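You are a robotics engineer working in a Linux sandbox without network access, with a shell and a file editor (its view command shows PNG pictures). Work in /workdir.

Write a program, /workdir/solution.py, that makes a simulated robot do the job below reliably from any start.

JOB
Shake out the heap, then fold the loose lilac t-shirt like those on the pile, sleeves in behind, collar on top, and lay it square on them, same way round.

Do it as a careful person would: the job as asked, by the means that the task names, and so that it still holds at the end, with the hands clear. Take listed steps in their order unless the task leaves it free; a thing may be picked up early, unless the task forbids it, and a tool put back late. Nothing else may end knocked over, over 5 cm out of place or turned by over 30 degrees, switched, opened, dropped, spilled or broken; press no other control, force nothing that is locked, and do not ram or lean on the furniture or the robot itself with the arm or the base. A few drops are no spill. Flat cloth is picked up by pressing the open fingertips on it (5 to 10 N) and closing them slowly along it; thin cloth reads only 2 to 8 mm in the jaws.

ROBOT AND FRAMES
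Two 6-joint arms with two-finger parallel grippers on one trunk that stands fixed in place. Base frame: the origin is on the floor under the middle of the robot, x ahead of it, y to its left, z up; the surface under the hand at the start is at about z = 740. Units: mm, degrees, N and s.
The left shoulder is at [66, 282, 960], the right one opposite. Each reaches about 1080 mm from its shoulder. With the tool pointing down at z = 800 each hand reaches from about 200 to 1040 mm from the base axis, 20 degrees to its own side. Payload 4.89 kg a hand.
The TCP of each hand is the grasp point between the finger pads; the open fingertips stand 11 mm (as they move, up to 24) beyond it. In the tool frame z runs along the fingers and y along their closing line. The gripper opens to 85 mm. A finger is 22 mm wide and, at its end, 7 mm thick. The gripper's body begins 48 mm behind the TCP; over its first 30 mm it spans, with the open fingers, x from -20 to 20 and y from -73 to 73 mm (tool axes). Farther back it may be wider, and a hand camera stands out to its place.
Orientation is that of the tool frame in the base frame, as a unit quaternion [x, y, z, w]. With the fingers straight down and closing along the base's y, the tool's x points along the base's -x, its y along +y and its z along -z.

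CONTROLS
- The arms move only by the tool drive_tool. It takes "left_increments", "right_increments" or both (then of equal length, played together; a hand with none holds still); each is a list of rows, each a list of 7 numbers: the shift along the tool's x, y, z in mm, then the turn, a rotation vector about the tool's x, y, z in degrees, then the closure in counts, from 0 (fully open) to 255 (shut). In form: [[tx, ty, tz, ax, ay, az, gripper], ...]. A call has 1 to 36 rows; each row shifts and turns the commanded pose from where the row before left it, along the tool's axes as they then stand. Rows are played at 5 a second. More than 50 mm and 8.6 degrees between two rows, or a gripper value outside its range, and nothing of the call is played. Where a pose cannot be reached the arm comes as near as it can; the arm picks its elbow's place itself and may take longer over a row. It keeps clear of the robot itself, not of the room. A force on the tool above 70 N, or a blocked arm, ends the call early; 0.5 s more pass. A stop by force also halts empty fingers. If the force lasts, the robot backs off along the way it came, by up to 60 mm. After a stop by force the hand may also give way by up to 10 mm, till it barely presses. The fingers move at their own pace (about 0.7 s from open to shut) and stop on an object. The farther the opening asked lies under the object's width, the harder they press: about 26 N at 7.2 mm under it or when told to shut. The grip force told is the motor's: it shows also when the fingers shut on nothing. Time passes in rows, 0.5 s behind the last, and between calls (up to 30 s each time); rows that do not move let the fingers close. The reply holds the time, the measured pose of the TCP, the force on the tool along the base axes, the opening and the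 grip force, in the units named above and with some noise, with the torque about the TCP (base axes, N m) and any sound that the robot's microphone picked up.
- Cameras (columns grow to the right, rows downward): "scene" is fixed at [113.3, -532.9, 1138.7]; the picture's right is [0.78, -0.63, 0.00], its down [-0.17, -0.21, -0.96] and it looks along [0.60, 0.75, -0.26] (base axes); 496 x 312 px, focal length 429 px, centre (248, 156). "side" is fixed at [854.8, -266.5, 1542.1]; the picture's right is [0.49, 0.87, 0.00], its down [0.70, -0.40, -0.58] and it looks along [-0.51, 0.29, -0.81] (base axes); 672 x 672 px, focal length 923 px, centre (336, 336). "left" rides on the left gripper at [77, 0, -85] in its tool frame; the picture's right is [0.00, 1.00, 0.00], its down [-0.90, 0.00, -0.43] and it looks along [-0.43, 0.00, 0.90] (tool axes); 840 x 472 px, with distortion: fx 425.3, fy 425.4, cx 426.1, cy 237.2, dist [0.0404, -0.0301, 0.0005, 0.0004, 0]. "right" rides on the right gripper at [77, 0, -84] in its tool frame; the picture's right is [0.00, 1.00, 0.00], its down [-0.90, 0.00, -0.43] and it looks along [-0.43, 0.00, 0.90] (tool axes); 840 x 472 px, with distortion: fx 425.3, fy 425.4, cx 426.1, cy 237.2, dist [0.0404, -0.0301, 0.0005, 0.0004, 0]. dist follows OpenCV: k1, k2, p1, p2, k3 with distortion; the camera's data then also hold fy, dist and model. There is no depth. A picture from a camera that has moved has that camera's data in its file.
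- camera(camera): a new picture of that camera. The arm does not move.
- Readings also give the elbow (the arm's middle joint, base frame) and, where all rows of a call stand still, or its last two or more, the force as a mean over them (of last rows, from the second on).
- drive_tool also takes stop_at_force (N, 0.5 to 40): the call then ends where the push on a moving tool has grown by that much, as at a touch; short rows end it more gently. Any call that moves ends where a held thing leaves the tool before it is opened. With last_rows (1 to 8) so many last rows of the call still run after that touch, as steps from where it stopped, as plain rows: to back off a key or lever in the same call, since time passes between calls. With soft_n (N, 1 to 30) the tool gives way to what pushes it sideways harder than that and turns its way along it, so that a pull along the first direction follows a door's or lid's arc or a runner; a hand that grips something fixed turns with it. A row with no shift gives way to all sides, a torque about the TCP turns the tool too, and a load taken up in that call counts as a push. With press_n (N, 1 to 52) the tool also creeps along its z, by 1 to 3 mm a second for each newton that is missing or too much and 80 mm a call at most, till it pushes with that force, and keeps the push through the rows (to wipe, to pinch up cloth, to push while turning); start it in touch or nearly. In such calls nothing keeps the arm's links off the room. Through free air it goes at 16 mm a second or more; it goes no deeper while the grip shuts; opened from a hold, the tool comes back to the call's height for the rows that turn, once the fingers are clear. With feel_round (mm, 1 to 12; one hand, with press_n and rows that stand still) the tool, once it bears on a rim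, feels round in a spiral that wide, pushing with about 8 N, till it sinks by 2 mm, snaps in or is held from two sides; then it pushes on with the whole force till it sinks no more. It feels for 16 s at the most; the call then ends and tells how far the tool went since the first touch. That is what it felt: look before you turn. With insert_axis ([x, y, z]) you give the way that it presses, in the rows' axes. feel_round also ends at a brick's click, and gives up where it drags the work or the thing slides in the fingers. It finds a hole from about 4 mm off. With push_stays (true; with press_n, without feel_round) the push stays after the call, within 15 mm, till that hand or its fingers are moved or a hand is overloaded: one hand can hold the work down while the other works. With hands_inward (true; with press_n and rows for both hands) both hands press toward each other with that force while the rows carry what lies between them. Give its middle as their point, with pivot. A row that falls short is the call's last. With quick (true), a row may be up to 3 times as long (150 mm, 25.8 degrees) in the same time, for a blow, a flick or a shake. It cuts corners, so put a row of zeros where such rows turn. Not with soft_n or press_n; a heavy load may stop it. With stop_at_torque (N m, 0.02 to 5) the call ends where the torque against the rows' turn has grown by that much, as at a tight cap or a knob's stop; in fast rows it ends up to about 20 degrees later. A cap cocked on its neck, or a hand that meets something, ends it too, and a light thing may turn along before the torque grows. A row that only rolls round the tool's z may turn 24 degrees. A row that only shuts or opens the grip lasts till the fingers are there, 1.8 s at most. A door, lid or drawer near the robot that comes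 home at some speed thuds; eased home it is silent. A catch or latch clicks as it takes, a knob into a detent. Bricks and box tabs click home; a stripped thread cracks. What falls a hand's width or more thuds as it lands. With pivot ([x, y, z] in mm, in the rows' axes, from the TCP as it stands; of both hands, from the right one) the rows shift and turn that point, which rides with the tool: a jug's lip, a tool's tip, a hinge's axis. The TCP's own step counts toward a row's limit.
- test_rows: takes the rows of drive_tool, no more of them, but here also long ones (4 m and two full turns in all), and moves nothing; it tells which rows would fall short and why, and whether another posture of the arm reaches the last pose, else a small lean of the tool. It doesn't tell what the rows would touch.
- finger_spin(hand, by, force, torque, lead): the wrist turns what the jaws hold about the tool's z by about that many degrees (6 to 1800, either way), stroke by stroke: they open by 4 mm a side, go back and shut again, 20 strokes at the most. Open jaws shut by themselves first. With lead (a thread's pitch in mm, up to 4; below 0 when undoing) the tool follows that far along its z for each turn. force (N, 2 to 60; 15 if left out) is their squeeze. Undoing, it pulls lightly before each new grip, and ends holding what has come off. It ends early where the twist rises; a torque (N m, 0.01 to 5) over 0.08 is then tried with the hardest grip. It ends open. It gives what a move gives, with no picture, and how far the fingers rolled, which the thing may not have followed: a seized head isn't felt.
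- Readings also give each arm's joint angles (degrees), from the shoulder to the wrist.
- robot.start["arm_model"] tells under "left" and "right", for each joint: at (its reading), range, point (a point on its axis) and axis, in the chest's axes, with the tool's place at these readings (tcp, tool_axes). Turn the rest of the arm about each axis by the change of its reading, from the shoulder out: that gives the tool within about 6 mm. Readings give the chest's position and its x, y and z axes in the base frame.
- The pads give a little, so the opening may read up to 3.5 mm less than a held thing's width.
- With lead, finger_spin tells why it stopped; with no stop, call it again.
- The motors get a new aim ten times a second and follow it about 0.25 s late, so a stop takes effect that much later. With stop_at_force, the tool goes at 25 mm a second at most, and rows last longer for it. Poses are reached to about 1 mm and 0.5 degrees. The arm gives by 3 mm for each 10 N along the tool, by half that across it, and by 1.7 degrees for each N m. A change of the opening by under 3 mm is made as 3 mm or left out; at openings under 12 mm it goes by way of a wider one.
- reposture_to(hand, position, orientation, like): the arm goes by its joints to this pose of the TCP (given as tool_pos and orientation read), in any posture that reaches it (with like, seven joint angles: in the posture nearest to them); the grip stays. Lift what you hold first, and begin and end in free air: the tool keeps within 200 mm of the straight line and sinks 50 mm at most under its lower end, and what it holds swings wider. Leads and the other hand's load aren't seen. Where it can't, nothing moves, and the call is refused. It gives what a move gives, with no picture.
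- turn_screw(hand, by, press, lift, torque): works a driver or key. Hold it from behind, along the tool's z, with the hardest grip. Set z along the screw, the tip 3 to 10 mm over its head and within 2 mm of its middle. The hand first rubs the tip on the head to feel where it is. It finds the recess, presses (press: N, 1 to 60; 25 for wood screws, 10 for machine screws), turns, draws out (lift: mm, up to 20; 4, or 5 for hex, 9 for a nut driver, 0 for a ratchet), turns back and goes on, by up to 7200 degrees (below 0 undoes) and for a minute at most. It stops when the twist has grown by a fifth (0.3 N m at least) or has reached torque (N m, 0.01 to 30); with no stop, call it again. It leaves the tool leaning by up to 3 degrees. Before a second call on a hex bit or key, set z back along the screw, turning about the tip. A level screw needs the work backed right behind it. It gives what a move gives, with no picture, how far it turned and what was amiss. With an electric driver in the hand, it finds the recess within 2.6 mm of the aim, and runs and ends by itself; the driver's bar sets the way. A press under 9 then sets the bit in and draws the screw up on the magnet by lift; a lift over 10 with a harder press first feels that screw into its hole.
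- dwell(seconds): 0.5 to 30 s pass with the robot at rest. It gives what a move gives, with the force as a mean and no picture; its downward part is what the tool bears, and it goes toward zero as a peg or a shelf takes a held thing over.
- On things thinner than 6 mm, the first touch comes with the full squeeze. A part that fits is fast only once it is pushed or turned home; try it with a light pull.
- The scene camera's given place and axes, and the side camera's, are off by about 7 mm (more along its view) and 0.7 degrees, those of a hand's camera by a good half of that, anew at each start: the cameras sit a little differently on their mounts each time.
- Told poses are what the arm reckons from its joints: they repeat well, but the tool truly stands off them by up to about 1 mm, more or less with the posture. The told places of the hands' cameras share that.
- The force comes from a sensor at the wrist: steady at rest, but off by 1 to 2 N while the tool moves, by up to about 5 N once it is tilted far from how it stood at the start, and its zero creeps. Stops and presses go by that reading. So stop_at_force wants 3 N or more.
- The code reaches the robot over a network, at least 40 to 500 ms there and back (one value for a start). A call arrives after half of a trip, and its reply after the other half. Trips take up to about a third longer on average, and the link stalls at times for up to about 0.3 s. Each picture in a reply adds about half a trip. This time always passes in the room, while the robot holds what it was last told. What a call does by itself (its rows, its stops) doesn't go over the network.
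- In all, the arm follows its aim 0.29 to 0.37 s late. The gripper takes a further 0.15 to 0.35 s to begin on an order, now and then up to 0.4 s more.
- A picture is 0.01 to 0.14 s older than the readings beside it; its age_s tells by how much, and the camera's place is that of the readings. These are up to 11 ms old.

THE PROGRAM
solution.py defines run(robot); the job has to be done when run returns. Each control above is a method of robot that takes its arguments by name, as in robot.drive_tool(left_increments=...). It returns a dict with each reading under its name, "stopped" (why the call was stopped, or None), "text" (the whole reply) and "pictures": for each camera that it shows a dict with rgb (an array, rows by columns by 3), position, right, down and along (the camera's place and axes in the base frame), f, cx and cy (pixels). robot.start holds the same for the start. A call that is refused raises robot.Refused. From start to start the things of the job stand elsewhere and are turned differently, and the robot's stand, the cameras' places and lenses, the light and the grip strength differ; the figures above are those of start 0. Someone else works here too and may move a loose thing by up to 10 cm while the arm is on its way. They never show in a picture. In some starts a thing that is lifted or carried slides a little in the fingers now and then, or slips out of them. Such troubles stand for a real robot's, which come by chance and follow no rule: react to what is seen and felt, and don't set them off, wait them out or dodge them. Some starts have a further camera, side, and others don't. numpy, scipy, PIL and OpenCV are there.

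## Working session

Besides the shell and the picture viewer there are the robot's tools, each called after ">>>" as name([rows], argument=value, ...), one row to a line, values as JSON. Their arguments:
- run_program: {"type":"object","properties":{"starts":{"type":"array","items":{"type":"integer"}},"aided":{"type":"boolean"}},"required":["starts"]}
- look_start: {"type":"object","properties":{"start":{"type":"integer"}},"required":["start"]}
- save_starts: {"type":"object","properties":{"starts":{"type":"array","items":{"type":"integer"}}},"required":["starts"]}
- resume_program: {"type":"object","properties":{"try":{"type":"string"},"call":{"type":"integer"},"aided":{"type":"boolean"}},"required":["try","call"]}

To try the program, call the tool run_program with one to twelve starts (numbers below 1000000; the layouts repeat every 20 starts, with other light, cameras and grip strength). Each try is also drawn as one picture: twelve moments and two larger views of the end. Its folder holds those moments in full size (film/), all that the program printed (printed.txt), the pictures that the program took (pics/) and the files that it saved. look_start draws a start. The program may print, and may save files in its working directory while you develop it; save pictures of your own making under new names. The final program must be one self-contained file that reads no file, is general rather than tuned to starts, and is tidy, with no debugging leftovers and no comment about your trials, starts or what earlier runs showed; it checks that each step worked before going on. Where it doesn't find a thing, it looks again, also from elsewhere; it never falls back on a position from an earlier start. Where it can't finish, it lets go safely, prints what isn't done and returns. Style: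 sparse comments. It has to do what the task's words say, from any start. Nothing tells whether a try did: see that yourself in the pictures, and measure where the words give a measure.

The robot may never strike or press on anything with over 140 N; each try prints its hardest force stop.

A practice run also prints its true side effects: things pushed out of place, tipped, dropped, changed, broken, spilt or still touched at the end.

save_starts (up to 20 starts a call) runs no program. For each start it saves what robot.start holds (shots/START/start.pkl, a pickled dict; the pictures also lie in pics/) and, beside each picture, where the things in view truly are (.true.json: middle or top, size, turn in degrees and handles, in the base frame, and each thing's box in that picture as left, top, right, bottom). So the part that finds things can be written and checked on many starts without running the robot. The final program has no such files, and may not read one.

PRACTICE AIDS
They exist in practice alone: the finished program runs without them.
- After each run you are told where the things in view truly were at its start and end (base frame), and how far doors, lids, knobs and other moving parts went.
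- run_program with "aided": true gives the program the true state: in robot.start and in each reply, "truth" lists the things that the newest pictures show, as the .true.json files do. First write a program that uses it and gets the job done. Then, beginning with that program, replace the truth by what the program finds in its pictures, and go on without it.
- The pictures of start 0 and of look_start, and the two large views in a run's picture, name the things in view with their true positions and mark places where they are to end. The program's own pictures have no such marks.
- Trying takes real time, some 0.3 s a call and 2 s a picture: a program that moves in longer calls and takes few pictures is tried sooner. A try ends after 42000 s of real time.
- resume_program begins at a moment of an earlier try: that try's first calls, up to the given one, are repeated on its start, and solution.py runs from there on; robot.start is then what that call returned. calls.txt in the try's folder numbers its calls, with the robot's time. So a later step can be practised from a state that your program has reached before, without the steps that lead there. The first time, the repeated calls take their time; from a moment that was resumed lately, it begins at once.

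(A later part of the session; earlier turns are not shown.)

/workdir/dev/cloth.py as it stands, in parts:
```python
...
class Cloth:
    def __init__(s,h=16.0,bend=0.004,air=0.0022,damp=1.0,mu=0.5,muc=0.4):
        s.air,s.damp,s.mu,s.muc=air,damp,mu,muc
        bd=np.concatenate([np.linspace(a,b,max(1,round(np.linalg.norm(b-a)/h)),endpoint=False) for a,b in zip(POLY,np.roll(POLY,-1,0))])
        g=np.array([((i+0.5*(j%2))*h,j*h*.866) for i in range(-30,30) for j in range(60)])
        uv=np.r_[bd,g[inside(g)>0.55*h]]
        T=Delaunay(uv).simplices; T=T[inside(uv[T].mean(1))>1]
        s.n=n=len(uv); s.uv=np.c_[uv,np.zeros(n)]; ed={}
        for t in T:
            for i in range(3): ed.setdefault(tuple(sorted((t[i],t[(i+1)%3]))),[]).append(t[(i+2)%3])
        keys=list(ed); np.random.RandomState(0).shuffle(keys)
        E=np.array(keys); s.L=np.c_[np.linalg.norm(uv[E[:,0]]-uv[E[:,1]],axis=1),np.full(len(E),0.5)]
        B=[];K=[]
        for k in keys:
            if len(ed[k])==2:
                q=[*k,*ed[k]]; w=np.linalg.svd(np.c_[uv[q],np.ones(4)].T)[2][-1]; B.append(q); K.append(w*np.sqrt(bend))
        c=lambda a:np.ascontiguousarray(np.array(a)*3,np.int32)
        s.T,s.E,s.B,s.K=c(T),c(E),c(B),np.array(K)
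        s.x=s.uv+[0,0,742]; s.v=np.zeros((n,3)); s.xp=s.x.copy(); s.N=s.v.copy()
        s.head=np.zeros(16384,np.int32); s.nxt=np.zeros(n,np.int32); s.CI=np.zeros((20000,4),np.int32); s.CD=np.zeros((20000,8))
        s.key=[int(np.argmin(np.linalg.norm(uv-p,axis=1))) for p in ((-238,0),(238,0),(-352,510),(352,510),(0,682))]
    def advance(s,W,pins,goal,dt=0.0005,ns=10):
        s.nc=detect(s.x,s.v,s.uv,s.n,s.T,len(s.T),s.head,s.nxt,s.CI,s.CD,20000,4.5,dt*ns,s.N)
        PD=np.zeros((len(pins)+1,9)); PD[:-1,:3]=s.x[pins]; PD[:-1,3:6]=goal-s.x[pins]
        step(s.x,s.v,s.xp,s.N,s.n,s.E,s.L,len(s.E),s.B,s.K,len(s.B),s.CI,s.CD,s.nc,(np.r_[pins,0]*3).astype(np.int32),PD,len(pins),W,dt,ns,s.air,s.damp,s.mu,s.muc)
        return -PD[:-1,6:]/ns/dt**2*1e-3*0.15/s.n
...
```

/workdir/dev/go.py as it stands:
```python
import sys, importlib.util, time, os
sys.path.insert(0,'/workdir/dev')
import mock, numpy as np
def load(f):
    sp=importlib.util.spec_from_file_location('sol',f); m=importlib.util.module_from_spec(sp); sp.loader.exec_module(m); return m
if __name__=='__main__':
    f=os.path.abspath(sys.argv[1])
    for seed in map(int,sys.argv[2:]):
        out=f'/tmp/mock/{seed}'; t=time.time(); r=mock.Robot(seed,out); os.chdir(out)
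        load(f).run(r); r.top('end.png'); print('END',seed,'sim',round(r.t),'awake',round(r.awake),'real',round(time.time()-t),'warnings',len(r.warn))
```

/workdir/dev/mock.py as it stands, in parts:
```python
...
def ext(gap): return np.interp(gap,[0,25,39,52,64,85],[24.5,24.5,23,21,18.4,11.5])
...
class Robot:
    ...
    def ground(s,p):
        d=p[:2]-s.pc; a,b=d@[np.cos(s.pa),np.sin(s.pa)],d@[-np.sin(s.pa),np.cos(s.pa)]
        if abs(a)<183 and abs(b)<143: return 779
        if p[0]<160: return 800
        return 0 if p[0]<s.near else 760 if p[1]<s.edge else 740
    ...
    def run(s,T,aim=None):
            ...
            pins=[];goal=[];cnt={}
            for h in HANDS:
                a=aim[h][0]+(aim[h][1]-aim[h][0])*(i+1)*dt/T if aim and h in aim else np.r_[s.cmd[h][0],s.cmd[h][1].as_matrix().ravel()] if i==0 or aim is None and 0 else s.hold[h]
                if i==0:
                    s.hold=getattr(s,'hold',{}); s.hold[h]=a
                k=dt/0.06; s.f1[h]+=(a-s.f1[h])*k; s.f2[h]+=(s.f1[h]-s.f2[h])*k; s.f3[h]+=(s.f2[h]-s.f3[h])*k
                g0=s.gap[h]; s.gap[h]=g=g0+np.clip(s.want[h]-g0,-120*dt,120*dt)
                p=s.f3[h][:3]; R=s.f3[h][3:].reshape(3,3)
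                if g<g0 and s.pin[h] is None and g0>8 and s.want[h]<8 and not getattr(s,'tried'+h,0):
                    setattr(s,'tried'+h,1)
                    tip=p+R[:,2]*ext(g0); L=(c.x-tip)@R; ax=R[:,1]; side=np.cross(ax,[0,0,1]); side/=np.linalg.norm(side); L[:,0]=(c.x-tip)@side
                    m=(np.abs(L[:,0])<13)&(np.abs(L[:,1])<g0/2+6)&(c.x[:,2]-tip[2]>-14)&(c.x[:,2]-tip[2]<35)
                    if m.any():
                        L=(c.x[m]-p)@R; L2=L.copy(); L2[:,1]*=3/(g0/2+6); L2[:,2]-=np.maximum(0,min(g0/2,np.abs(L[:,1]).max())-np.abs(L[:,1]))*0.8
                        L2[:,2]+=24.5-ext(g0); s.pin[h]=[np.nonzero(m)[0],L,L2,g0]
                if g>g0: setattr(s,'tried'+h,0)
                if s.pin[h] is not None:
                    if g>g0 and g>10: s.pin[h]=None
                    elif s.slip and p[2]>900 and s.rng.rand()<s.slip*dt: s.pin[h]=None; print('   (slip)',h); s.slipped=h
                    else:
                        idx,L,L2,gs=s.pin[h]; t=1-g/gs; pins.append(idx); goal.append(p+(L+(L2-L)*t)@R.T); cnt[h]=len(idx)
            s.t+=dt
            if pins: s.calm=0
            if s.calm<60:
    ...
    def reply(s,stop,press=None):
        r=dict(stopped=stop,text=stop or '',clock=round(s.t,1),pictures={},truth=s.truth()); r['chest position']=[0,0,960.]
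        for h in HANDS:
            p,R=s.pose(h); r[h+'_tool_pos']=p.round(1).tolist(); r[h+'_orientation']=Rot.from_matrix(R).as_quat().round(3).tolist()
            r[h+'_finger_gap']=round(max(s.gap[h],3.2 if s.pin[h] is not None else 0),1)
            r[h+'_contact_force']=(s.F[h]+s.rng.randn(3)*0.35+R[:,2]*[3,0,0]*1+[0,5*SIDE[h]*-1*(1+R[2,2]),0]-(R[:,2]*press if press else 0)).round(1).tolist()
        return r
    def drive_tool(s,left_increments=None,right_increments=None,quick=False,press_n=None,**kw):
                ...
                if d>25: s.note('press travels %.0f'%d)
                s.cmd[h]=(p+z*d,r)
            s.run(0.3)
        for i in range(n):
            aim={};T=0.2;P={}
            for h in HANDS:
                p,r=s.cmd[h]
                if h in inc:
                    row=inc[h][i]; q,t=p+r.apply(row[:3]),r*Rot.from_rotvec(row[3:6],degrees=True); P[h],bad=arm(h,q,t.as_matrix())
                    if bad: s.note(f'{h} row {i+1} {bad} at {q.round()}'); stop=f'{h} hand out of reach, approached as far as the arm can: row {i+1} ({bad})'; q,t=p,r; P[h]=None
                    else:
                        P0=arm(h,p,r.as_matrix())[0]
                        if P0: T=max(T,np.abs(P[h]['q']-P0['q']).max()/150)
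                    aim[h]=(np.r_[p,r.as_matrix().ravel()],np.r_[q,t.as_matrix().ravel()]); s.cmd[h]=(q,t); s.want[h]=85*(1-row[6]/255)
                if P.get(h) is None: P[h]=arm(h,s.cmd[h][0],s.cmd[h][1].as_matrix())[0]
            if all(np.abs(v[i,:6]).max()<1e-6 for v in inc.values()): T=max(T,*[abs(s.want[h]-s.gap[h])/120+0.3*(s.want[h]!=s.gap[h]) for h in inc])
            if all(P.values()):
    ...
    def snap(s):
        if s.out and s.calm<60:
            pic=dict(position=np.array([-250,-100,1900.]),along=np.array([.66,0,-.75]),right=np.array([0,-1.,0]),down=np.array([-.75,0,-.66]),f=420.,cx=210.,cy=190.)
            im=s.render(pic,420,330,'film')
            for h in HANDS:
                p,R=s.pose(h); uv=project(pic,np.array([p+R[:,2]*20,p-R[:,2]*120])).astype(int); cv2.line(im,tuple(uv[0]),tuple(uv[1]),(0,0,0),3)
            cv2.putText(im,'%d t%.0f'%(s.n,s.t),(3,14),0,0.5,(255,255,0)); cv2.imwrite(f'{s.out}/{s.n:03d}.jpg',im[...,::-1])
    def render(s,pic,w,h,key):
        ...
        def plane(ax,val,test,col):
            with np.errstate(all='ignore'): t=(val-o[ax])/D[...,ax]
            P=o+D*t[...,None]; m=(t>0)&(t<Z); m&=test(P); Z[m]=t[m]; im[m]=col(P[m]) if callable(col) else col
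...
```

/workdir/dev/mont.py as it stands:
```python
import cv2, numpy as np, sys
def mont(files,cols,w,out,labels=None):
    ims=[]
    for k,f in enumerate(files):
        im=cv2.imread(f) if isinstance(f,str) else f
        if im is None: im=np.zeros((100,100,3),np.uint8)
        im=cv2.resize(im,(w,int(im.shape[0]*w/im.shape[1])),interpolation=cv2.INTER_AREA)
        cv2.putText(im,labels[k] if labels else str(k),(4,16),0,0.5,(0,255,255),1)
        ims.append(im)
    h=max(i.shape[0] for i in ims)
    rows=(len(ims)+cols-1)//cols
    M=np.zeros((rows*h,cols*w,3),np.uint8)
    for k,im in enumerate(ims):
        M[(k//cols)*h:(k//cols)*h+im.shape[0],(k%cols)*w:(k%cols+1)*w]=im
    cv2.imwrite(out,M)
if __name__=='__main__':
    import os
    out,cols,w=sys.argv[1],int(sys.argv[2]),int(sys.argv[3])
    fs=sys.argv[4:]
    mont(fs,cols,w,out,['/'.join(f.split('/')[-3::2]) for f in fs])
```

```bash
cd /workdir/dev; python3 - <<'E'
s=open('mock.py').read()
s=s.replace("row=inc[h][i]; q,t=p+r.apply(row[:3]),","row=inc[h][i].copy(); row[2]+=(ext(s.want[h])-ext(85*(1-row[6]/255))) if press_n else 0; q,t=p+r.apply(row[:3]),")
s=s.replace("with np.errstate(all='ignore'): t=(val-o[ax])/D[...,ax]","t=(val-o[ax])/(D[...,ax]+1e-7)")
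s=s.replace("-(R[:,2]*press if press else 0)","-(R[:,2]*press if press and p[2]<900 else 0)")
open('mock.py','w').write(s)
E
(timeout 560 python3 go.py /tmp/s5.py 4 > /tmp/o4.txt &) ; timeout 560 python3 go.py /tmp/s5.py 15 | cut -c1-200 | grep -v -E 'low|raised|pinched'; sleep 5; python3 mont.py m.png 6 280 /tmp/mock/15/[0-9]*.jpg
```

```text
survey t 1.9 real 0 L [ 400.  150. 1400.] 85.0 [-0.  -0.7 -0.4] R [ 400. -400. 1400.] 85.0 [0.3 0.5 0.5] None []
hung t 16.1 real 8 L [ 420.  380. 1200.] 85.0 [ 1.1 -1.7 -0.5] R [ 560.  -60. 1720.] 3.2 [ 2.5  4.8 -0.9] None []
shaken t 19.4 real 13 L [ 420.  380. 1200.] 85.0 [ 0.7 -1.7 -0.5] R [ 560.  -60. 1720.] 3.2 [ 2.1  5.  -1.8] None []
   truth [[597.0, 14.0, 1268.0], [632.0, -91.0, 1264.0], [595.0, -106.0, 1379.0], [613.0, -23.0, 1413.0]] neck [534.0, -41.0, 1557.0] open 0 top 1729.2545881677643
   length 459.21297984599823
line t 25.3 real 20 L [ 580.  130. 1130.] 85.0 [-0.9 -0.1  0.6] R [ 561. -500.  869.] 3.2 [-0.4  0.4 -1. ] None []
   truth [[648.0, -131.0, 757.0], [605.0, -113.0, 742.0], [547.0, -213.0, 744.0], [604.0, -259.0, 744.0]] neck [555.0, -340.0, 790.0] open 0 top 877.5044783225156
   tip [626.1627907  -99.90697674] [0.56198549 0.82714709]
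   !! call 18 right body hits the table -0
END 15 sim 38 awake 17 real 24 warnings 1
```

View /workdir/dev/m.png

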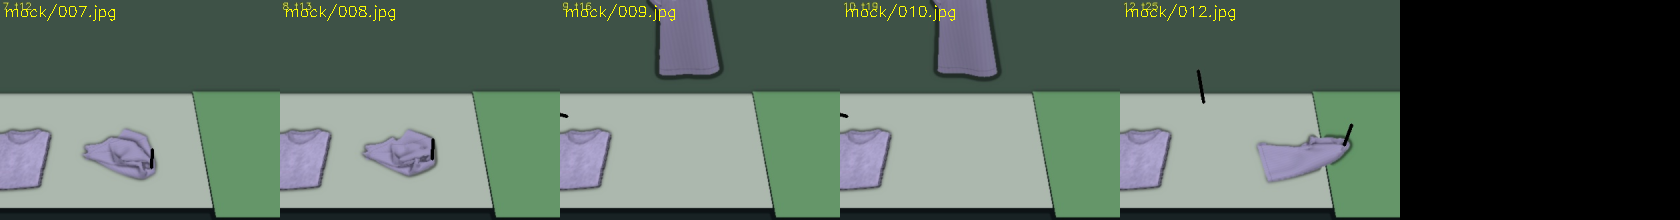

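```bash
cd /workdir/dev; python3 - <<'E'
s=open('mock.py').read()
s=s.replace("and g0>8 and s.want[h]<8 and not","and g0>12 and p[2]<930 and not")
s=s.replace("if g>g0: setattr(s,'tried'+h,0)","if g>=g0: setattr(s,'tried'+h,0)")
s=s.replace("pic=dict(position=np.array([-250,-100,1900.]),along=np.array([.66,0,-.75]),right=np.array([0,-1.,0]),down=np.array([-.75,0,-.66]),f=420.,cx=210.,cy=190.)","pic=dict(position=np.array([-350,-350,2200.]),along=np.array([.6,0,-.8]),right=np.array([0,-1.,0]),down=np.array([-.8,0,-.6]),f=430.,cx=290.,cy=215.)")
open('mock.py','w').write(s)
E
(timeout 560 python3 go.py /tmp/s5.py 4 > /tmp/o4.txt &) ; timeout 560 python3 go.py /tmp/s5.py 15 | cut -c1-200 | grep -v -E 'low|raised|pinched'; sleep 5; python3 mont.py m.png 7 260 /tmp/mock/15/[0-9]*.jpg
```

```text
survey t 1.9 real 0 L [ 400.  150. 1400.] 85.0 [-0.  -0.7 -0.4] R [ 400. -400. 1400.] 85.0 [0.3 0.5 0.5] None []
hung t 16.1 real 18 L [ 420.  380. 1200.] 85.0 [ 1.1 -1.7 -0.5] R [ 560.  -60. 1720.] 3.2 [ 2.5  4.8 -0.9] None []
shaken t 19.4 real 27 L [ 420.  380. 1200.] 85.0 [ 0.7 -1.7 -0.5] R [ 560.  -60. 1720.] 3.2 [ 2.1  5.  -1.8] None []
   truth [[502.0, 3.0, 1348.0], [574.0, -33.0, 1306.0], [564.0, -60.0, 1433.0], [655.0, -56.0, 1475.0]] neck [549.0, -49.0, 1648.0] open 0 top 1743.380601638649
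   length 398.45842217526433
line t 25.3 real 43 L [ 580.  130. 1130.] 85.0 [-0.9 -0.1  0.6] R [ 561. -500.  840.] 3.2 [-0.4  0.3 -1.1] None []
   truth [[409.0, -201.0, 742.0], [548.0, -144.0, 743.0], [564.0, -263.0, 760.0], [725.0, -352.0, 742.0]] neck [516.0, -457.0, 799.0] open 0 top 878.8081125892113
   tip [ 551.08571429 -153.37142857] [-0.01747356  0.99984733]
   !! call 18 right body hits the table -0
END 15 sim 39 awake 20 real 51 warnings 1
```

View /workdir/dev/m.png

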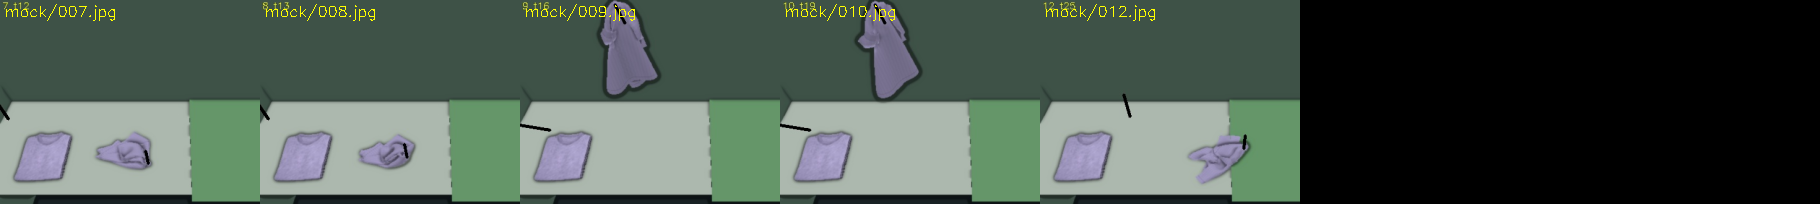

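```bash
cd /workdir
cd dev; cat > a_motion.py <<'E'
"""Shakes out a heaped t-shirt, folds it like those on the pile and lays it on them."""
import cv2
import numpy as np
from scipy.spatial.transform import Rotation as Rot

HANDS = ("left", "right")
SIDE = {"left": 1, "right": -1}
TABLE = 740.0
DOWN = Rot.from_quat([0, 1, 0, 0])
SHUT = 0.0
WIDE = 85.0


class Setback(Exception):
    """A step did not work; the shirt has to be taken up afresh."""


def unit(v):
    return np.asarray(v, float) / max(np.linalg.norm(v), 1e-9)


def heading(v):
    return np.degrees(np.arctan2(v[1], v[0]))


def toward(angle):
    return np.array([np.cos(np.radians(angle)), np.sin(np.radians(angle))])


def left_of(v):
    return np.array([-v[1], v[0]])


def wrap(angle, period=360):
    return (angle + period / 2) % period - period / 2


def at(xy, height):
    return np.array([xy[0], xy[1], TABLE + height])


def turned(yaw=0.0, pitch=0.0):
    """Fingers down, tipped forward by pitch, then turned about the vertical by yaw."""
    return Rot.from_euler("yz", [-pitch, yaw], degrees=True) * DOWN


def finger_length(gap):
    """How far the fingertips stand beyond the TCP."""
    return np.interp(gap, [25, 39, 52, 64, 85], [24.5, 23, 21, 18.4, 11.5])


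def arm_plane(hand, p):
    """Heading of the arm's vertical plane, and the distance of p along it."""
    d = np.array([p[0] - 60, p[1] - 420 * SIDE[hand]])
    r = max(np.linalg.norm(d), 140)
    return heading(d) + SIDE[hand] * np.degrees(np.arcsin(127 / r)), np.sqrt(r * r - 127 ** 2)


TILTS = np.arange(-40.0, 96.0, 0.5)


def best_tilt(hand, p, spare=45.0):
    """The least lean of the tool in the arm's plane that leaves the arm some reach to spare.

    Returns the lean and what is then left of the reach (below 0: out of reach)."""
    s, c = np.sin(np.radians(TILTS)), np.cos(np.radians(TILTS))
    out, up = arm_plane(hand, p)[1] - 242 * s, p[2] - 960 + 242 * c
    outer = 814 - np.hypot(out - 100 * c, up - 100 * s)
    inner = out - np.interp(up, [200, 400], [252, 130])
    cost = np.abs(TILTS) + 0.05 * np.maximum(spare - outer, 0) ** 2 + 0.2 * np.maximum(12 - inner, 0) ** 2
    i = np.argmin(cost)
    return TILTS[i], min(outer[i], inner[i] + 10)


def leaning(hand, p, yaw, tilt=None):
    """Fingers down and turned by yaw, then leant along the arm as far as it takes to reach p."""
    tilt = best_tilt(hand, p)[0] if tilt is None else tilt
    axis = np.append(left_of(toward(arm_plane(hand, p)[0])), 0)
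    return Rot.from_rotvec(-tilt * axis, degrees=True) * turned(yaw)


def within_reach(hand, p):
    """p, drawn toward the arm's base if it lies too far out."""
    p = np.array(p, float)
    while best_tilt(hand, p)[1] < 3 and arm_plane(hand, p)[1] > 500:
        p[:2] -= 4 * unit(p[:2] - [60, 420 * SIDE[hand]])
    return p


class Arms:
    """Moves both hands through waypoints given in the base frame."""

    def __init__(self, robot):
        self.robot = robot
        self.now = robot.start
        self.opening = {h: WIDE for h in HANDS}
        self.yaw = {h: heading(self.rot(h).apply([0, 1, 0])) - 90 for h in HANDS}

    def pos(self, hand):
        return np.array(self.now[hand + "_tool_pos"], float)

    def rot(self, hand):
        return Rot.from_quat(self.now[hand + "_orientation"])

    def force(self, hand):
        return np.array(self.now[hand + "_contact_force"], float)

    def holds(self, hand):
        return self.opening[hand] == SHUT and self.now[hand + "_finger_gap"] > 0.9

    def drive(self, rows, **options):
        self.now = self.robot.drive_tool(**{h + "_increments": r for h, r in rows.items()}, **options)
        for h, r in rows.items():
            self.opening[h] = WIDE * (1 - r[-1][6] / 255)
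        return self.now["stopped"]

    def still(self, hands, rows=1, opening=None, **options):
        grip = {h: round(255 * (1 - (self.opening[h] if opening is None else opening) / WIDE)) for h in hands}
        return self.drive({h: [[0, 0, 0, 0, 0, 0, grip[h]]] * rows for h in hands}, **options)

    def go(self, *legs, step=90.0):
        """Each leg maps a hand to a position or to a dict with pos, yaw, tilt, rot and opening.

        A leg may also give its own step (mm per row) or a least number of rows."""
        hands = [h for h in HANDS if any(h in leg for leg in legs)]
        state = {h: (self.pos(h), self.rot(h), self.opening[h]) for h in hands}
        rows = {h: [] for h in hands}
        for leg in legs:
            goal = dict(state)
            for h in set(hands) & set(leg):
                want = leg[h] if isinstance(leg[h], dict) else {"pos": leg[h]}
                rot, pos = want.get("rot"), state[h][0]
                self.yaw[h] = want.get("yaw", self.yaw[h])
                if "pos" in want:
                    pos = within_reach(h, want["pos"])
                    rot = leaning(h, pos, self.yaw[h], want.get("tilt")) if rot is None else rot
                goal[h] = (pos, state[h][1] if rot is None else rot, want.get("opening", state[h][2]))
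            spin = {h: (state[h][1].inv() * goal[h][1]).as_rotvec(degrees=True) for h in hands}
            n = max(leg.get("rows", 1), *(np.linalg.norm(spin[h]) / 20 for h in hands),
                    *(np.linalg.norm(goal[h][0] - state[h][0]) / leg.get("step", step) for h in hands))
            n = int(np.ceil(n - 1e-3))
            for h in hands:
                (p, r, _), (q, _, opening) = state[h], goal[h]
                for i in range(n):
                    frame = r * Rot.from_rotvec(spin[h] * i / n, degrees=True)
                    row = np.concatenate([frame.inv().apply((q - p) / n), spin[h] / n])
                    rows[h].append([*map(float, row), round(255 * (1 - opening / WIDE))])
            state = goal
        for i in range(0, len(rows[hands[0]]), 36):
            part = {h: rows[h][i:i + 36] for h in hands}
            quick = any(np.linalg.norm(r[:3]) > 49.9 or np.linalg.norm(r[3:6]) > 8.5 for h in hands for r in part[h])
            if self.drive(part, **({"quick": True} if quick else {})):
                break
        return self.now["stopped"]
E
cat > f1.py <<'E'
import sys, mock, numpy as np, cv2
from a_motion import *
from mont import mont
kw=eval(sys.argv[1]) if len(sys.argv)>1 else {}
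r=mock.Robot(4,'/tmp/mock/f1',flat=([800,-60],180,False),**kw); a=Arms(r); c=r.c; near=r.near
ims=[]
def shot(): ims.append(r.top(None)[...,::-1])
def P(u,v): return c.x[np.argmin(np.linalg.norm(c.uv[:,:2]-[u,v],axis=1))].copy()
def pinch(spots,opening=42):
    for h,(p,ang) in spots.items():
        az=arm_plane(h,p)[0]; a.yaw[h]=az+wrap(ang-90-az,180)
    a.go({h:dict(pos=at(p,120),opening=opening) for h,(p,_) in spots.items()},{h:at(p,45) for h,(p,_) in spots.items()})
    a.still(spots,2,press_n=6); a.still(spots,1,SHUT)
def free(hands=HANDS,o=45):
    a.still(hands,1,o); a.go({h:a.pos(h)+[0,0,100] for h in hands})
def pair(mid,d,w,z): return {h:at(mid+SIDE[h]*w/2*left_of(d),z) for h in HANDS}
A,B=sorted([P(220,18),P(-220,18)],key=lambda p:-p[1])
pinch({'left':(A[:2],135),'right':(B[:2],45)})
w=np.linalg.norm(A-B); d=toward(5); L=680
s=np.array([near+10,-110.]); m=s+330*d
a.go(pair(s+480*d,d,w,200),pair(m,d,w,600),pair(s+150*d,d,w,L+120))
top=pair(s+150*d,d,w,L+120); low=pair(s+150*d,d,w,L+30)
a.go(*[low,{},top,{}]*2,step=140)
a.go(pair(s,d,w,L+50),{'rows':2},pair(s,d,w,L+20),step=50)
e=s+(L+0)*d
a.go(*[pair(s+t*d,d,w,z) for t,z in ((100,L-60),(250,L-215),(400,L-370),(550,L-520),(L+15,45))],step=55)
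shot(); e=s+(L+15)*d
arc=[pair(e-30*(1-np.cos(t))/2*d,d,2*(143+(w/2-143)*np.cos(t)),38+55*np.sin(t)) for t in np.radians([45,90,135,180])]
a.go(*arc,step=35); free(); shot()
T=sorted([P(330,505),P(-330,505)],key=lambda p:-p[1]); c0=(P(0,500))[:2]; d=unit(P(0,100)-P(0,600))[:2]; n=left_of(d)
pinch({h:(p[:2],heading(d)) for h,p in zip(HANDS,T)})
def way(h,p,ts):
    R=(p[:2]-c0)@n*SIDE[h]-143; f=p[:2]-SIDE[h]*R*n
    return [{h:at(f+SIDE[h]*n*(R-8)*np.cos(t),35+0.75*R*np.sin(t))} for t in np.radians(ts)]
up=[{**x,**y} for x,y in zip(way('left',T[0],[30,60,75]),way('right',T[1],[30,60,75]))]
a.go(*up,*way('left',T[0],[100,125,150,180]),step=45); a.still(['left'],1,45)
a.go({'left':a.pos('left')+[0,60,160]},{'left':a.pos('left')+[0,330,260]},*way('right',T[1],[100,125,150,180]),step=60); free(['right']); shot()
S=sorted([P(115,640),P(-115,640)],key=lambda p:-p[1])
import pickle; pickle.dump((c.x.copy()),open('/tmp/strip.pk','wb'))
pinch({h:(p[:2],heading(d)+90) for h,p in zip(HANDS,S)},50)
m=(S[0]+S[1])[:2]/2; w=np.linalg.norm(S[0]-S[1]); H=310
a.go(pair(m+20*d,d,w,100),pair(m+60*d,d,w,H+30),step=45); shot()
e=(P(0,0)[:2]-m)@d+10
a.go(pair(m+(60+(e-60)*.5)*d,d,w,H*.6+30),pair(m+e*d,d,w,50),step=45); free(); shot()
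S=sorted([P(110,625),P(-110,625)],key=lambda p:-p[1]); w=np.linalg.norm(S[0]-S[1]); m=(S[0]+S[1])[:2]/2
pinch({h:(p[:2],heading(d)+90) for h,p in zip(HANDS,S)},70)
u=toward(np.degrees(r.pa)); e=r.pc+(186-65)*u; H=305
for h in HANDS: a.yaw[h]+=heading(u)-heading(d)
a.go(pair(m-30*d,d,w,120),pair(m-200*d,d,w,H+90),pair(e-(H+15)*u,u,w,H+90),{'rows':2},pair(e-(H+15)*u,u,w,H+60),pair(e-H/2*u,u,w,H/2+75),pair(e,u,w,80),step=45); free(); shot()
mont(ims,3,600,'m.png'); print(r.t)
E
time python3 f1.py
```

```text
   !! call 7 right hits the wall
   !! call 8 right hits the wall
   !! call 8 arms near each other 10
   !! call 9 arms near each other -9
   !! call 10 arms near each other -9
   !! call 14 arms near each other 9
   !! call 15 arms near each other 9
68.07500000001058
real	0m49.390s
user	0m48.627s
sys	0m0.302s
```

View /workdir/dev/m.png

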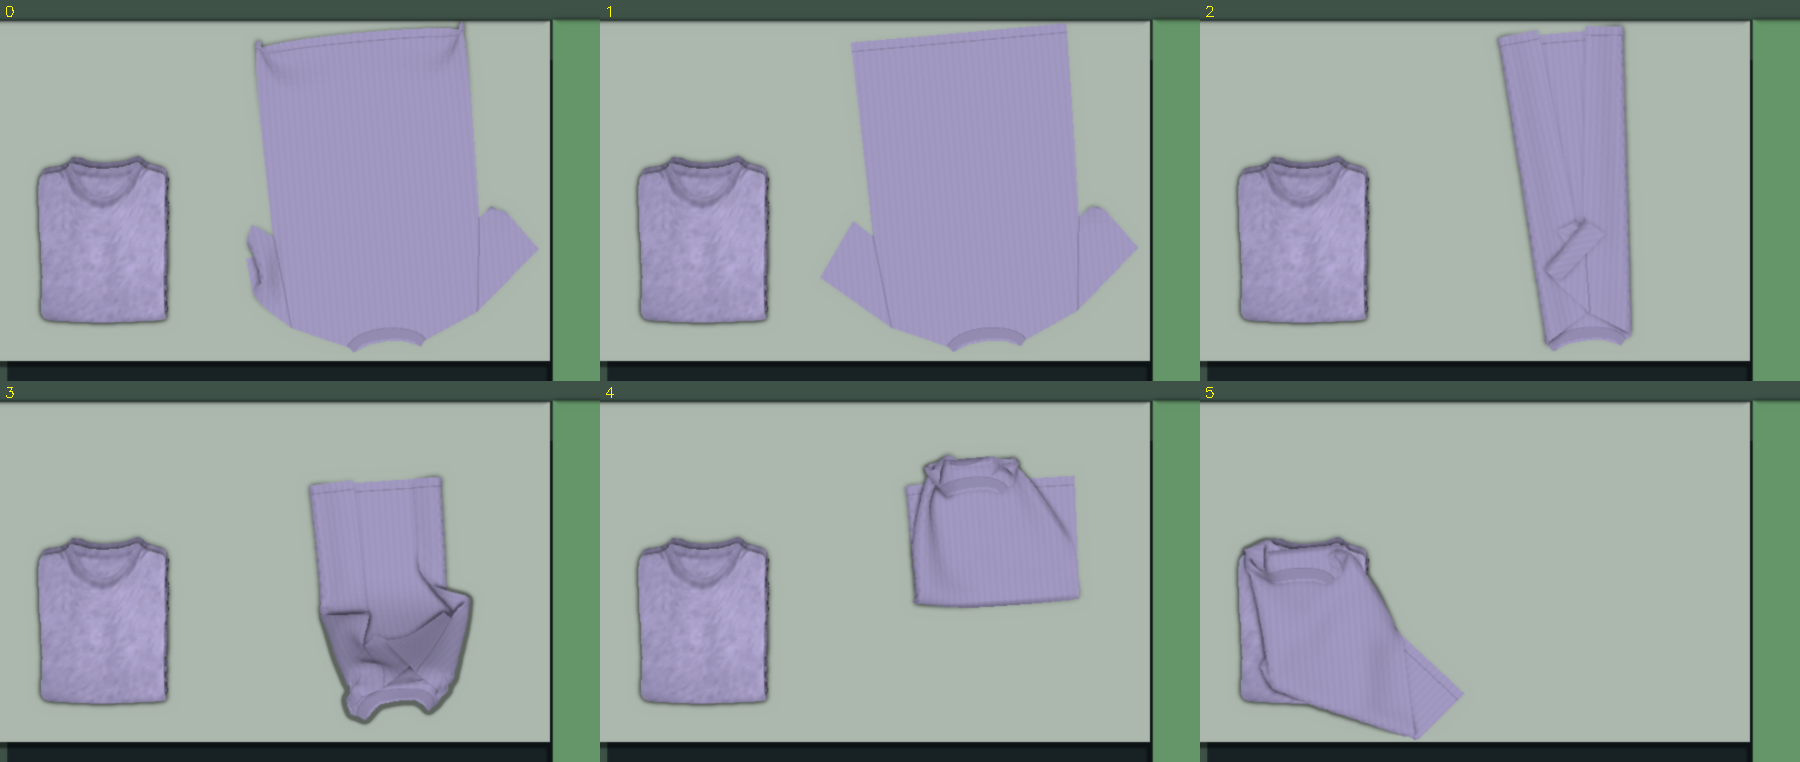

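```bash
cd /workdir/dev; grep -h -A1 '^shaken' ../runs/005_start*/printed.txt | grep truth | cut -c1-190; cat > c1.py <<'E'
import sys, numpy as np
from cloth import *
import mock, cv2
from mont import mont
ims=[]
for bend in (0.004,0.001,0.0003,0.0001):
    r=mock.Robot(4,None,flat=([900,-60],180,False),bend=bend); c=r.c; W=r.W
    x0=c.x.copy()
    c.x[:,0]-=0; c.x[:,2]=1500; pins=np.nonzero(c.uv[:,1]>58)[0]; p=c.x[pins].copy()
    for i in range(300): c.advance(W,pins,p)
    tip=c.x[(c.uv[:,1]<1)&(np.abs(c.uv[:,0])<100)].mean(0); root=c.uv[pins,1].min()
    ang=np.degrees(np.arctan2(1500-tip[2],tip[0]-(900-root)))
    c.x[:]=x0; c.v[:]=0; pins=np.array([c.key[0]]); p=c.x[pins].copy(); top=np.array([[560,-60,1720.]])
    for i in range(900): c.advance(W,pins,p+(top-p)*min(1,i/400))
    print(bend,'cantilever',root.round(),ang.round(),'radii',np.linalg.norm(c.x[c.key,:2]-top[0,:2],axis=1).round(),'drop',(1720-c.x[c.key,2]).round(),'rms',np.sqrt((np.linalg.norm(c.x[:,:2]-top[0,:2],axis=1)**2).mean()).round())
    pic=dict(position=np.array([560,700,1300.]),along=np.array([0,-1.,0]),right=np.array([-1.,0,0]),down=np.array([0,0,-1.]),f=400.,cx=150.,cy=230.)
    ims.append(r.render(pic,300,480,'s')[...,::-1])
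    for i in range(400): c.advance(W,pins,top-[0,0,i*2.2])
    for i in range(200): c.advance(W,pins[:0],top[:0])
    print('  heap top',c.x[:,2].max().round())
    ims.append(r.top(None)[:,180:560,::-1])
mont(ims[0::2]+ims[1::2],4,380,'m.png')
E
python3 c1.py
```

```text
   truth [[580.0, 39.0, 1033.0], [601.0, -33.0, 1247.0], [572.0, -51.0, 1702.0], [591.0, -50.0, 1126.0]] neck [519.0, -94.0, 1473.0] open 0.08 top 1750.0
   truth [[572.0, -18.0, 1375.0], [477.0, -28.0, 1193.0], [541.0, -108.0, 1175.0], [581.0, -39.0, 1700.0]] neck [581.0, -33.0, 1366.0] open 0.08 top 1719.0
   truth [[659.0, -41.0, 1284.0], [579.0, -51.0, 1711.0], [582.0, -45.0, 1127.0], [503.0, -100.0, 933.0]] neck [572.0, -41.0, 999.0] open 0.08 top 1711.0
   truth [[593.0, -185.0, 1048.0], [637.0, -475.0, 1373.0], [646.0, -34.0, 1064.0], [686.0, 277.0, 1249.0]] neck [659.0, 226.0, 1335.0] open 0.15 top 1414.0
   truth [[670.0, 183.0, 982.0], [659.0, -272.0, 940.0], [628.0, -399.0, 1473.0], [646.0, 264.0, 1488.0]] neck [614.0, -66.0, 1366.0] open 0.11 top 1496.0
   truth [[648.0, 171.0, 1605.0], [643.0, -295.0, 1584.0], [670.0, -290.0, 1012.0], [686.0, 193.0, 1045.0]] neck [632.0, -37.0, 924.0] open 0.08 top 1605.0
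   truth [[574.0, 3.0, 1387.0], [473.0, -82.0, 1197.0], [527.0, -101.0, 1171.0], [592.0, -34.0, 1712.0]] neck [627.0, -38.0, 1379.0] open 0.08 top 1723.0
   truth [[575.0, 24.0, 1041.0], [610.0, -47.0, 1263.0], [557.0, -49.0, 1691.0], [596.0, -49.0, 1132.0]] neck [519.0, -100.0, 1482.0] open 0.07 top 1751.0
   truth [[581.0, -51.0, 1726.0], [645.0, -69.0, 1294.0], [558.0, -126.0, 935.0], [602.0, -57.0, 1163.0]] neck [545.0, -49.0, 1020.0] open 0.06 top 1737.0
   truth [[599.0, -444.0, 1384.0], [643.0, -36.0, 1316.0], [602.0, 288.0, 1151.0], [637.0, 8.0, 1152.0]] neck [619.0, 299.0, 1401.0] open 0.15 top 1418.0
   truth [[576.0, -285.0, 932.0], [580.0, 165.0, 953.0], [593.0, 271.0, 1481.0], [587.0, -391.0, 1485.0]] neck [559.0, -58.0, 1375.0] open 0.12 top 1488.0
   truth [[592.0, -295.0, 1587.0], [572.0, 176.0, 1584.0], [624.0, 145.0, 1015.0], [603.0, -286.0, 1004.0]] neck [598.0, -38.0, 915.0] open 0.07 top 1596.0
   truth [[577.0, -5.0, 1383.0], [470.0, -53.0, 1190.0], [541.0, -83.0, 1170.0], [582.0, -38.0, 1698.0]] neck [573.0, -36.0, 1378.0] open 0.08 top 1723.0
   truth [[544.0, -75.0, 905.0], [603.0, -25.0, 1133.0], [571.0, -55.0, 1722.0], [557.0, 2.0, 1012.0]] neck [534.0, -125.0, 1356.0] open 0.06 top 1722.0
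0.004 cantilever 64.0 84.0 radii [  0.  83.  23. 106. 113.] drop [  0. 466. 576. 788. 729.] rms 78.0
  heap top 814.0
0.001 cantilever 64.0 89.0 radii [  0.  57.  47.  51. 117.] drop [  0. 471. 583. 791. 727.] rms 60.0
  heap top 855.0
0.0003 cantilever 64.0 90.0 radii [ 0. 56. 53. 54. 62.] drop [  0. 467. 584. 793. 731.] rms 46.0
  heap top 852.0
0.0001 cantilever 64.0 90.0 radii [ 0. 30. 34. 52. 30.] drop [  0. 472. 583. 793. 733.] rms 44.0
  heap top 829.0
```

View /workdir/dev/m.png

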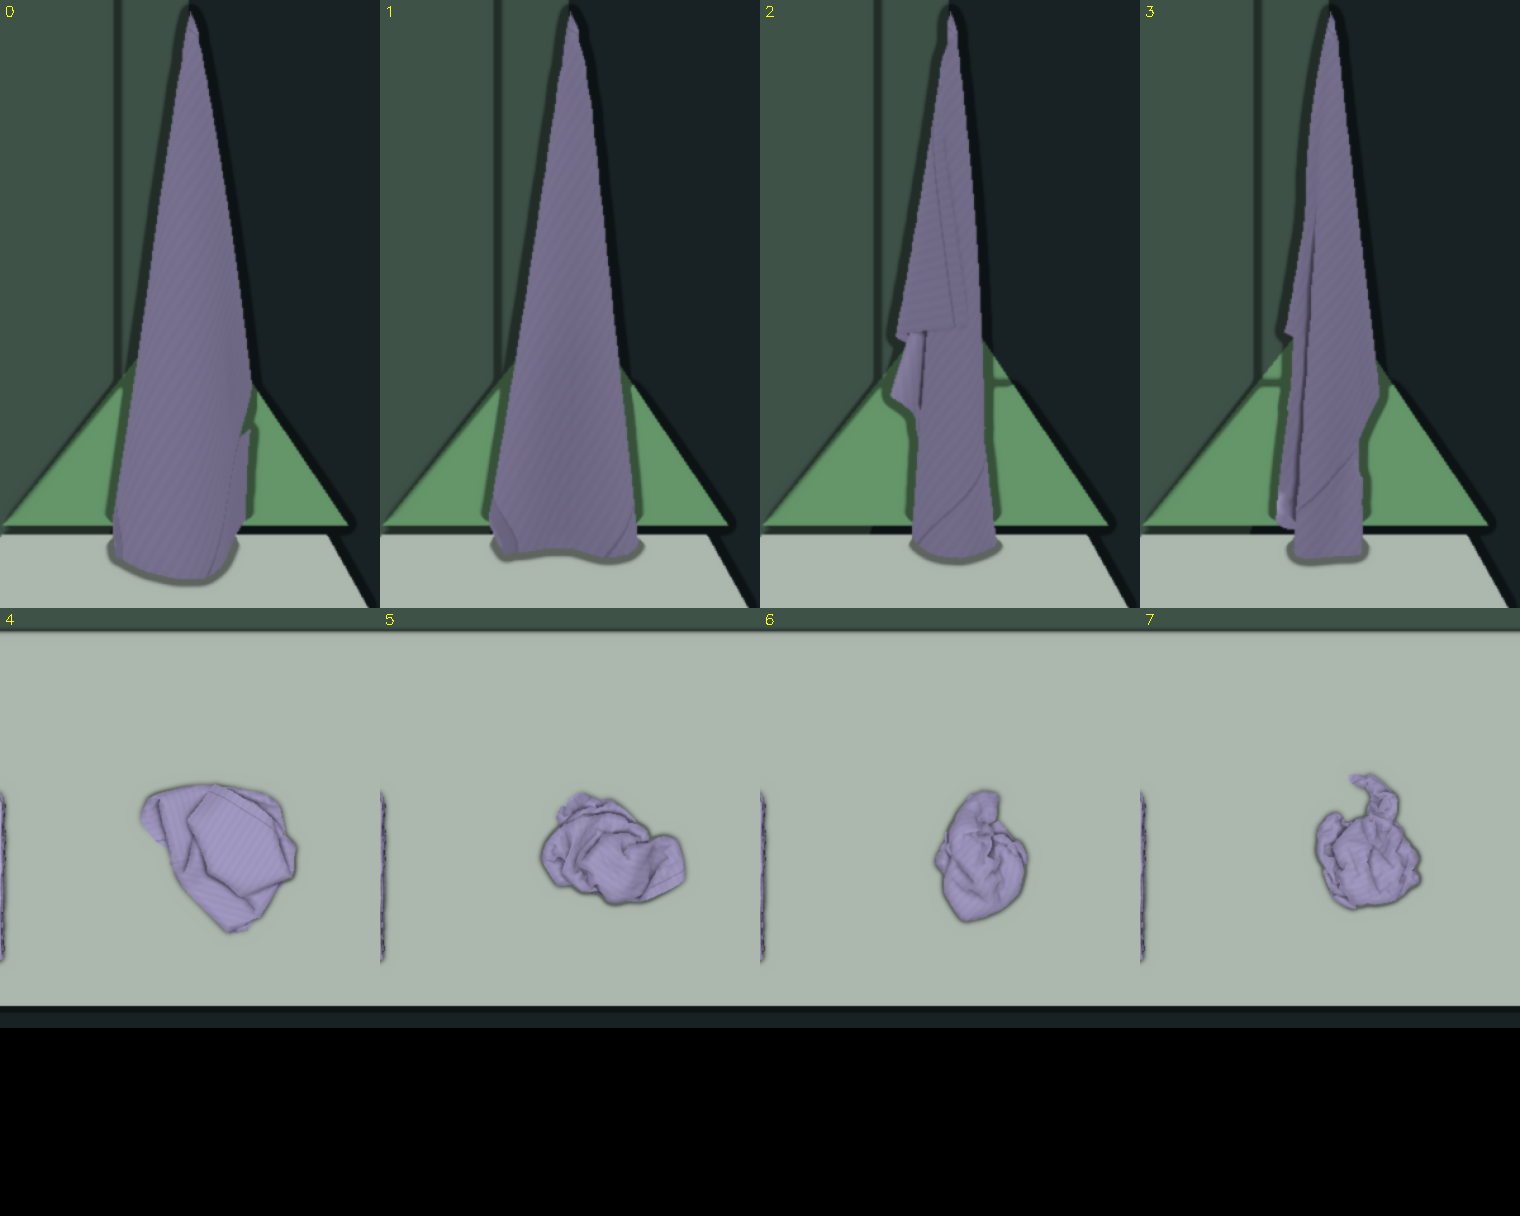

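```bash
cd /workdir/dev; sed -i 's/bend=0.004,/bend=0.0008,/' cloth.py; rm -rf heaps; sed -i 's/^a.go(\*arc,step=35); free(); shot()/a.go(*arc,step=35); ims.pop(); shot(); free(); shot()/' f1.py; python3 f1.py "dict(mu=0.6,muc=0.6)" | tail -1
```

```text
66.27500000001221
```

View /workdir/dev/m.png

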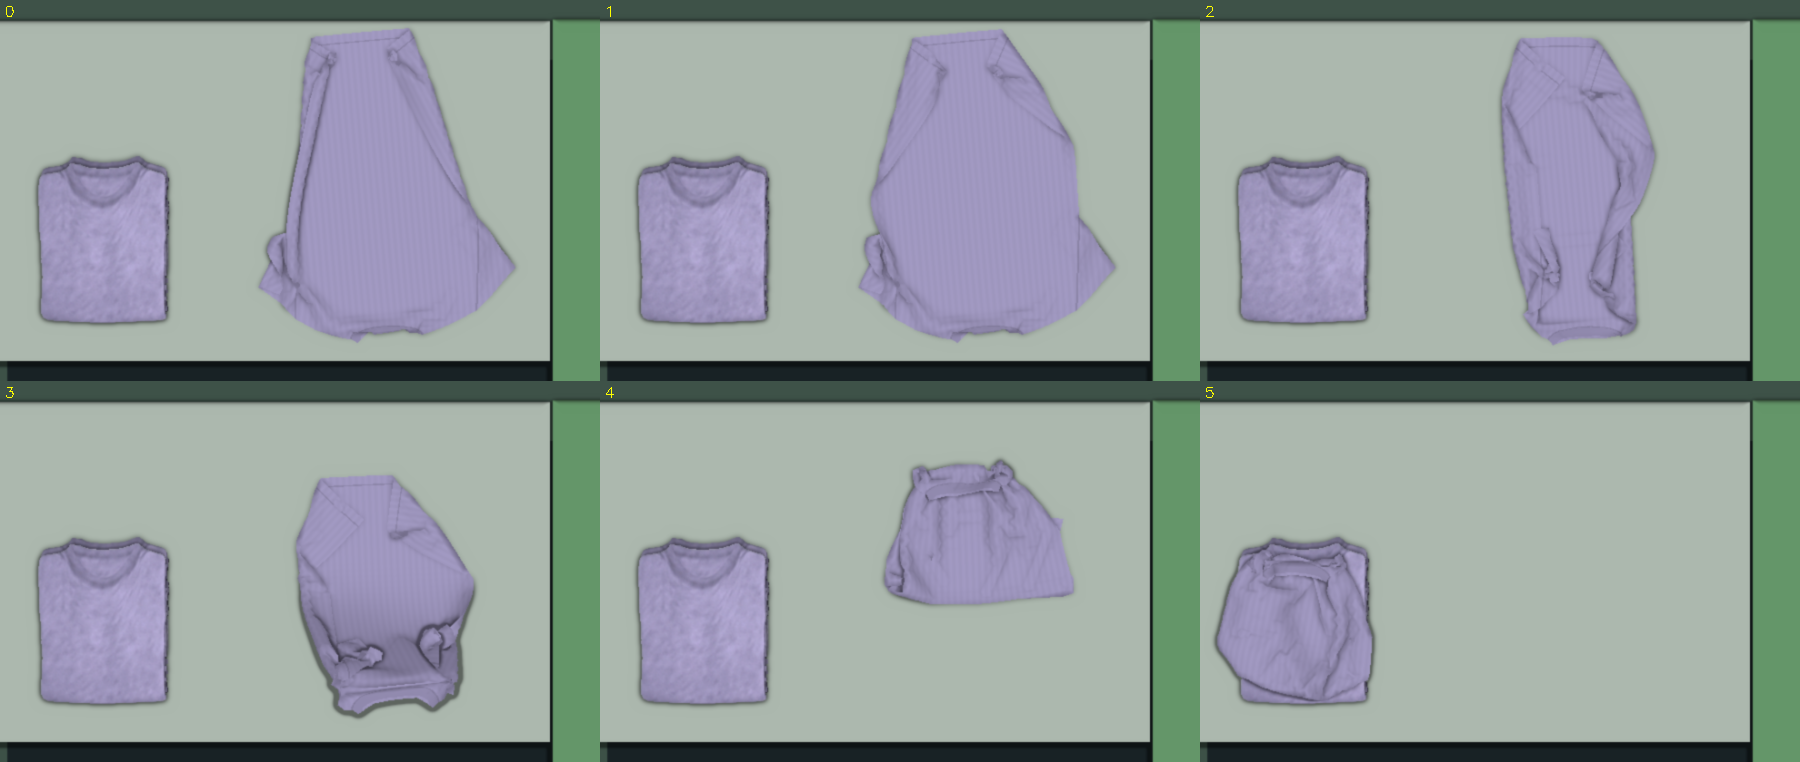

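```bash
cd /workdir/dev; cat > h.py <<'E'
import sys, mock, numpy as np, cv2
from a_motion import *
from mont import mont
class H:
    def __init__(s,flat,layout=4,**kw):
        kw.setdefault('mu',0.6); kw.setdefault('muc',0.5)
        s.r=mock.Robot(layout,None,flat=flat,**kw); s.a=Arms(s.r); s.c=s.r.c; s.ims=[]; s.near=s.r.near
    def shot(s,crop=(170,620)): s.ims.append(s.r.top(None)[:400,crop[0]:crop[1],::-1])
    def P(s,u,v):
        w=np.exp(-np.linalg.norm(s.c.uv[:,:2]-[u,v],axis=1)**2/150); return (w@s.c.x/w.sum())[:2]
    def pinch(s,spots,opening=42):
        a=s.a
        for h,(p,ang) in spots.items():
            az=arm_plane(h,p)[0]; a.yaw[h]=az+wrap(ang-90-az,180)
        a.go({h:dict(pos=at(p,120),opening=opening) for h,(p,_) in spots.items()},{h:at(p,45+s.r.ground(at(p,0))-740) for h,(p,_) in spots.items()})
        a.still(spots,2,press_n=6); a.still(spots,1,SHUT)
    def free(s,hands=HANDS,o=45):
        s.a.still(hands,1,o); s.a.go({h:s.a.pos(h)+[0,0,100] for h in hands})
def pair(mid,d,w,z): return {h:at(mid+SIDE[h]*w/2*left_of(d),z) for h in HANDS}
def arc(p,q,lift=0.7,ts=(30,60,90,120,150,180),end=33):
    R=np.linalg.norm(q-p)/2
    return [at((p+q)/2+(p-q)/2*np.cos(t),end+lift*R*np.sin(t)) for t in np.radians(ts)]
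E
cat > f2.py <<'E'
from h import *
out=[]
for bend in (0.0005,0.002):
    s=H(([950,-110],180,False),bend=bend); a=s.a; d=np.array([1.,0]); n=left_of(d); c0=np.array([600,-110.])
    mir=lambda p,h,k=143: p-2*((p-c0)@n-SIDE[h]*k)*n
    T=dict(zip(HANDS,sorted([s.P(325,505),s.P(-325,505)],key=lambda p:-p[1])))
    s.pinch({h:(T[h],0) for h in HANDS})
    A={h:arc(T[h],mir(T[h],h,150)) for h in HANDS}
    a.go(*[{h:A[h][i] for h in HANDS} for i in range(2)],*[{'left':p} for p in A['left'][2:]],step=45); a.still(['left'],1,45)
    a.go({'left':a.pos('left')+[0,60,160]},{'left':a.pos('left')+[0,330,260]},*[{'right':p} for p in A['right'][2:]],step=60); s.free(['right']); s.shot()
    C={h:np.array([930,-110+SIDE[h]*218.]) for h in HANDS}
    T=dict(zip(HANDS,sorted([s.P(220,18),s.P(-220,18)],key=lambda p:-p[1])))
    s.pinch({h:(T[h],0) for h in HANDS})
    A={h:arc(T[h],mir(C[h],h,146)) for h in HANDS}
    a.go(*[{h:A[h][i] for h in HANDS} for i in range(6)],step=35); s.free(); s.shot()
    s=s; out+=s.ims
    s=H(([620,-430],90,False),bend=bend); a=s.a; n=np.array([1.,0]); c0=np.array([620,0.])
    for k in (-1,1):
        T={'left':sorted([s.P(325,505),s.P(-325,505)],key=lambda p:-p[0]*k)[0],'right':sorted([s.P(220,18),s.P(-220,18)],key=lambda p:-p[0]*k)[0]}
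        s.pinch({h:(T[h],90) for h in HANDS})
        A={h:arc(T[h],T[h]-2*((T[h]-c0)@n-k*148)*n) for h in HANDS}
        a.go(*[{h:A[h][i] for h in HANDS} for i in range(6)],step=45); s.free(); s.shot()
    out+=s.ims
mont(out,4,450,'m.png')
E
time python3 f2.py | sort | uniq | cut -c1-100 | head -20
```

```text
   !! call 10 right hits the wall
   !! call 11 right hits the wall
   !! call 12 right hits the wall
   !! call 9 right hits the wall
real	0m43.740s
user	0m43.603s
sys	0m0.208s
```

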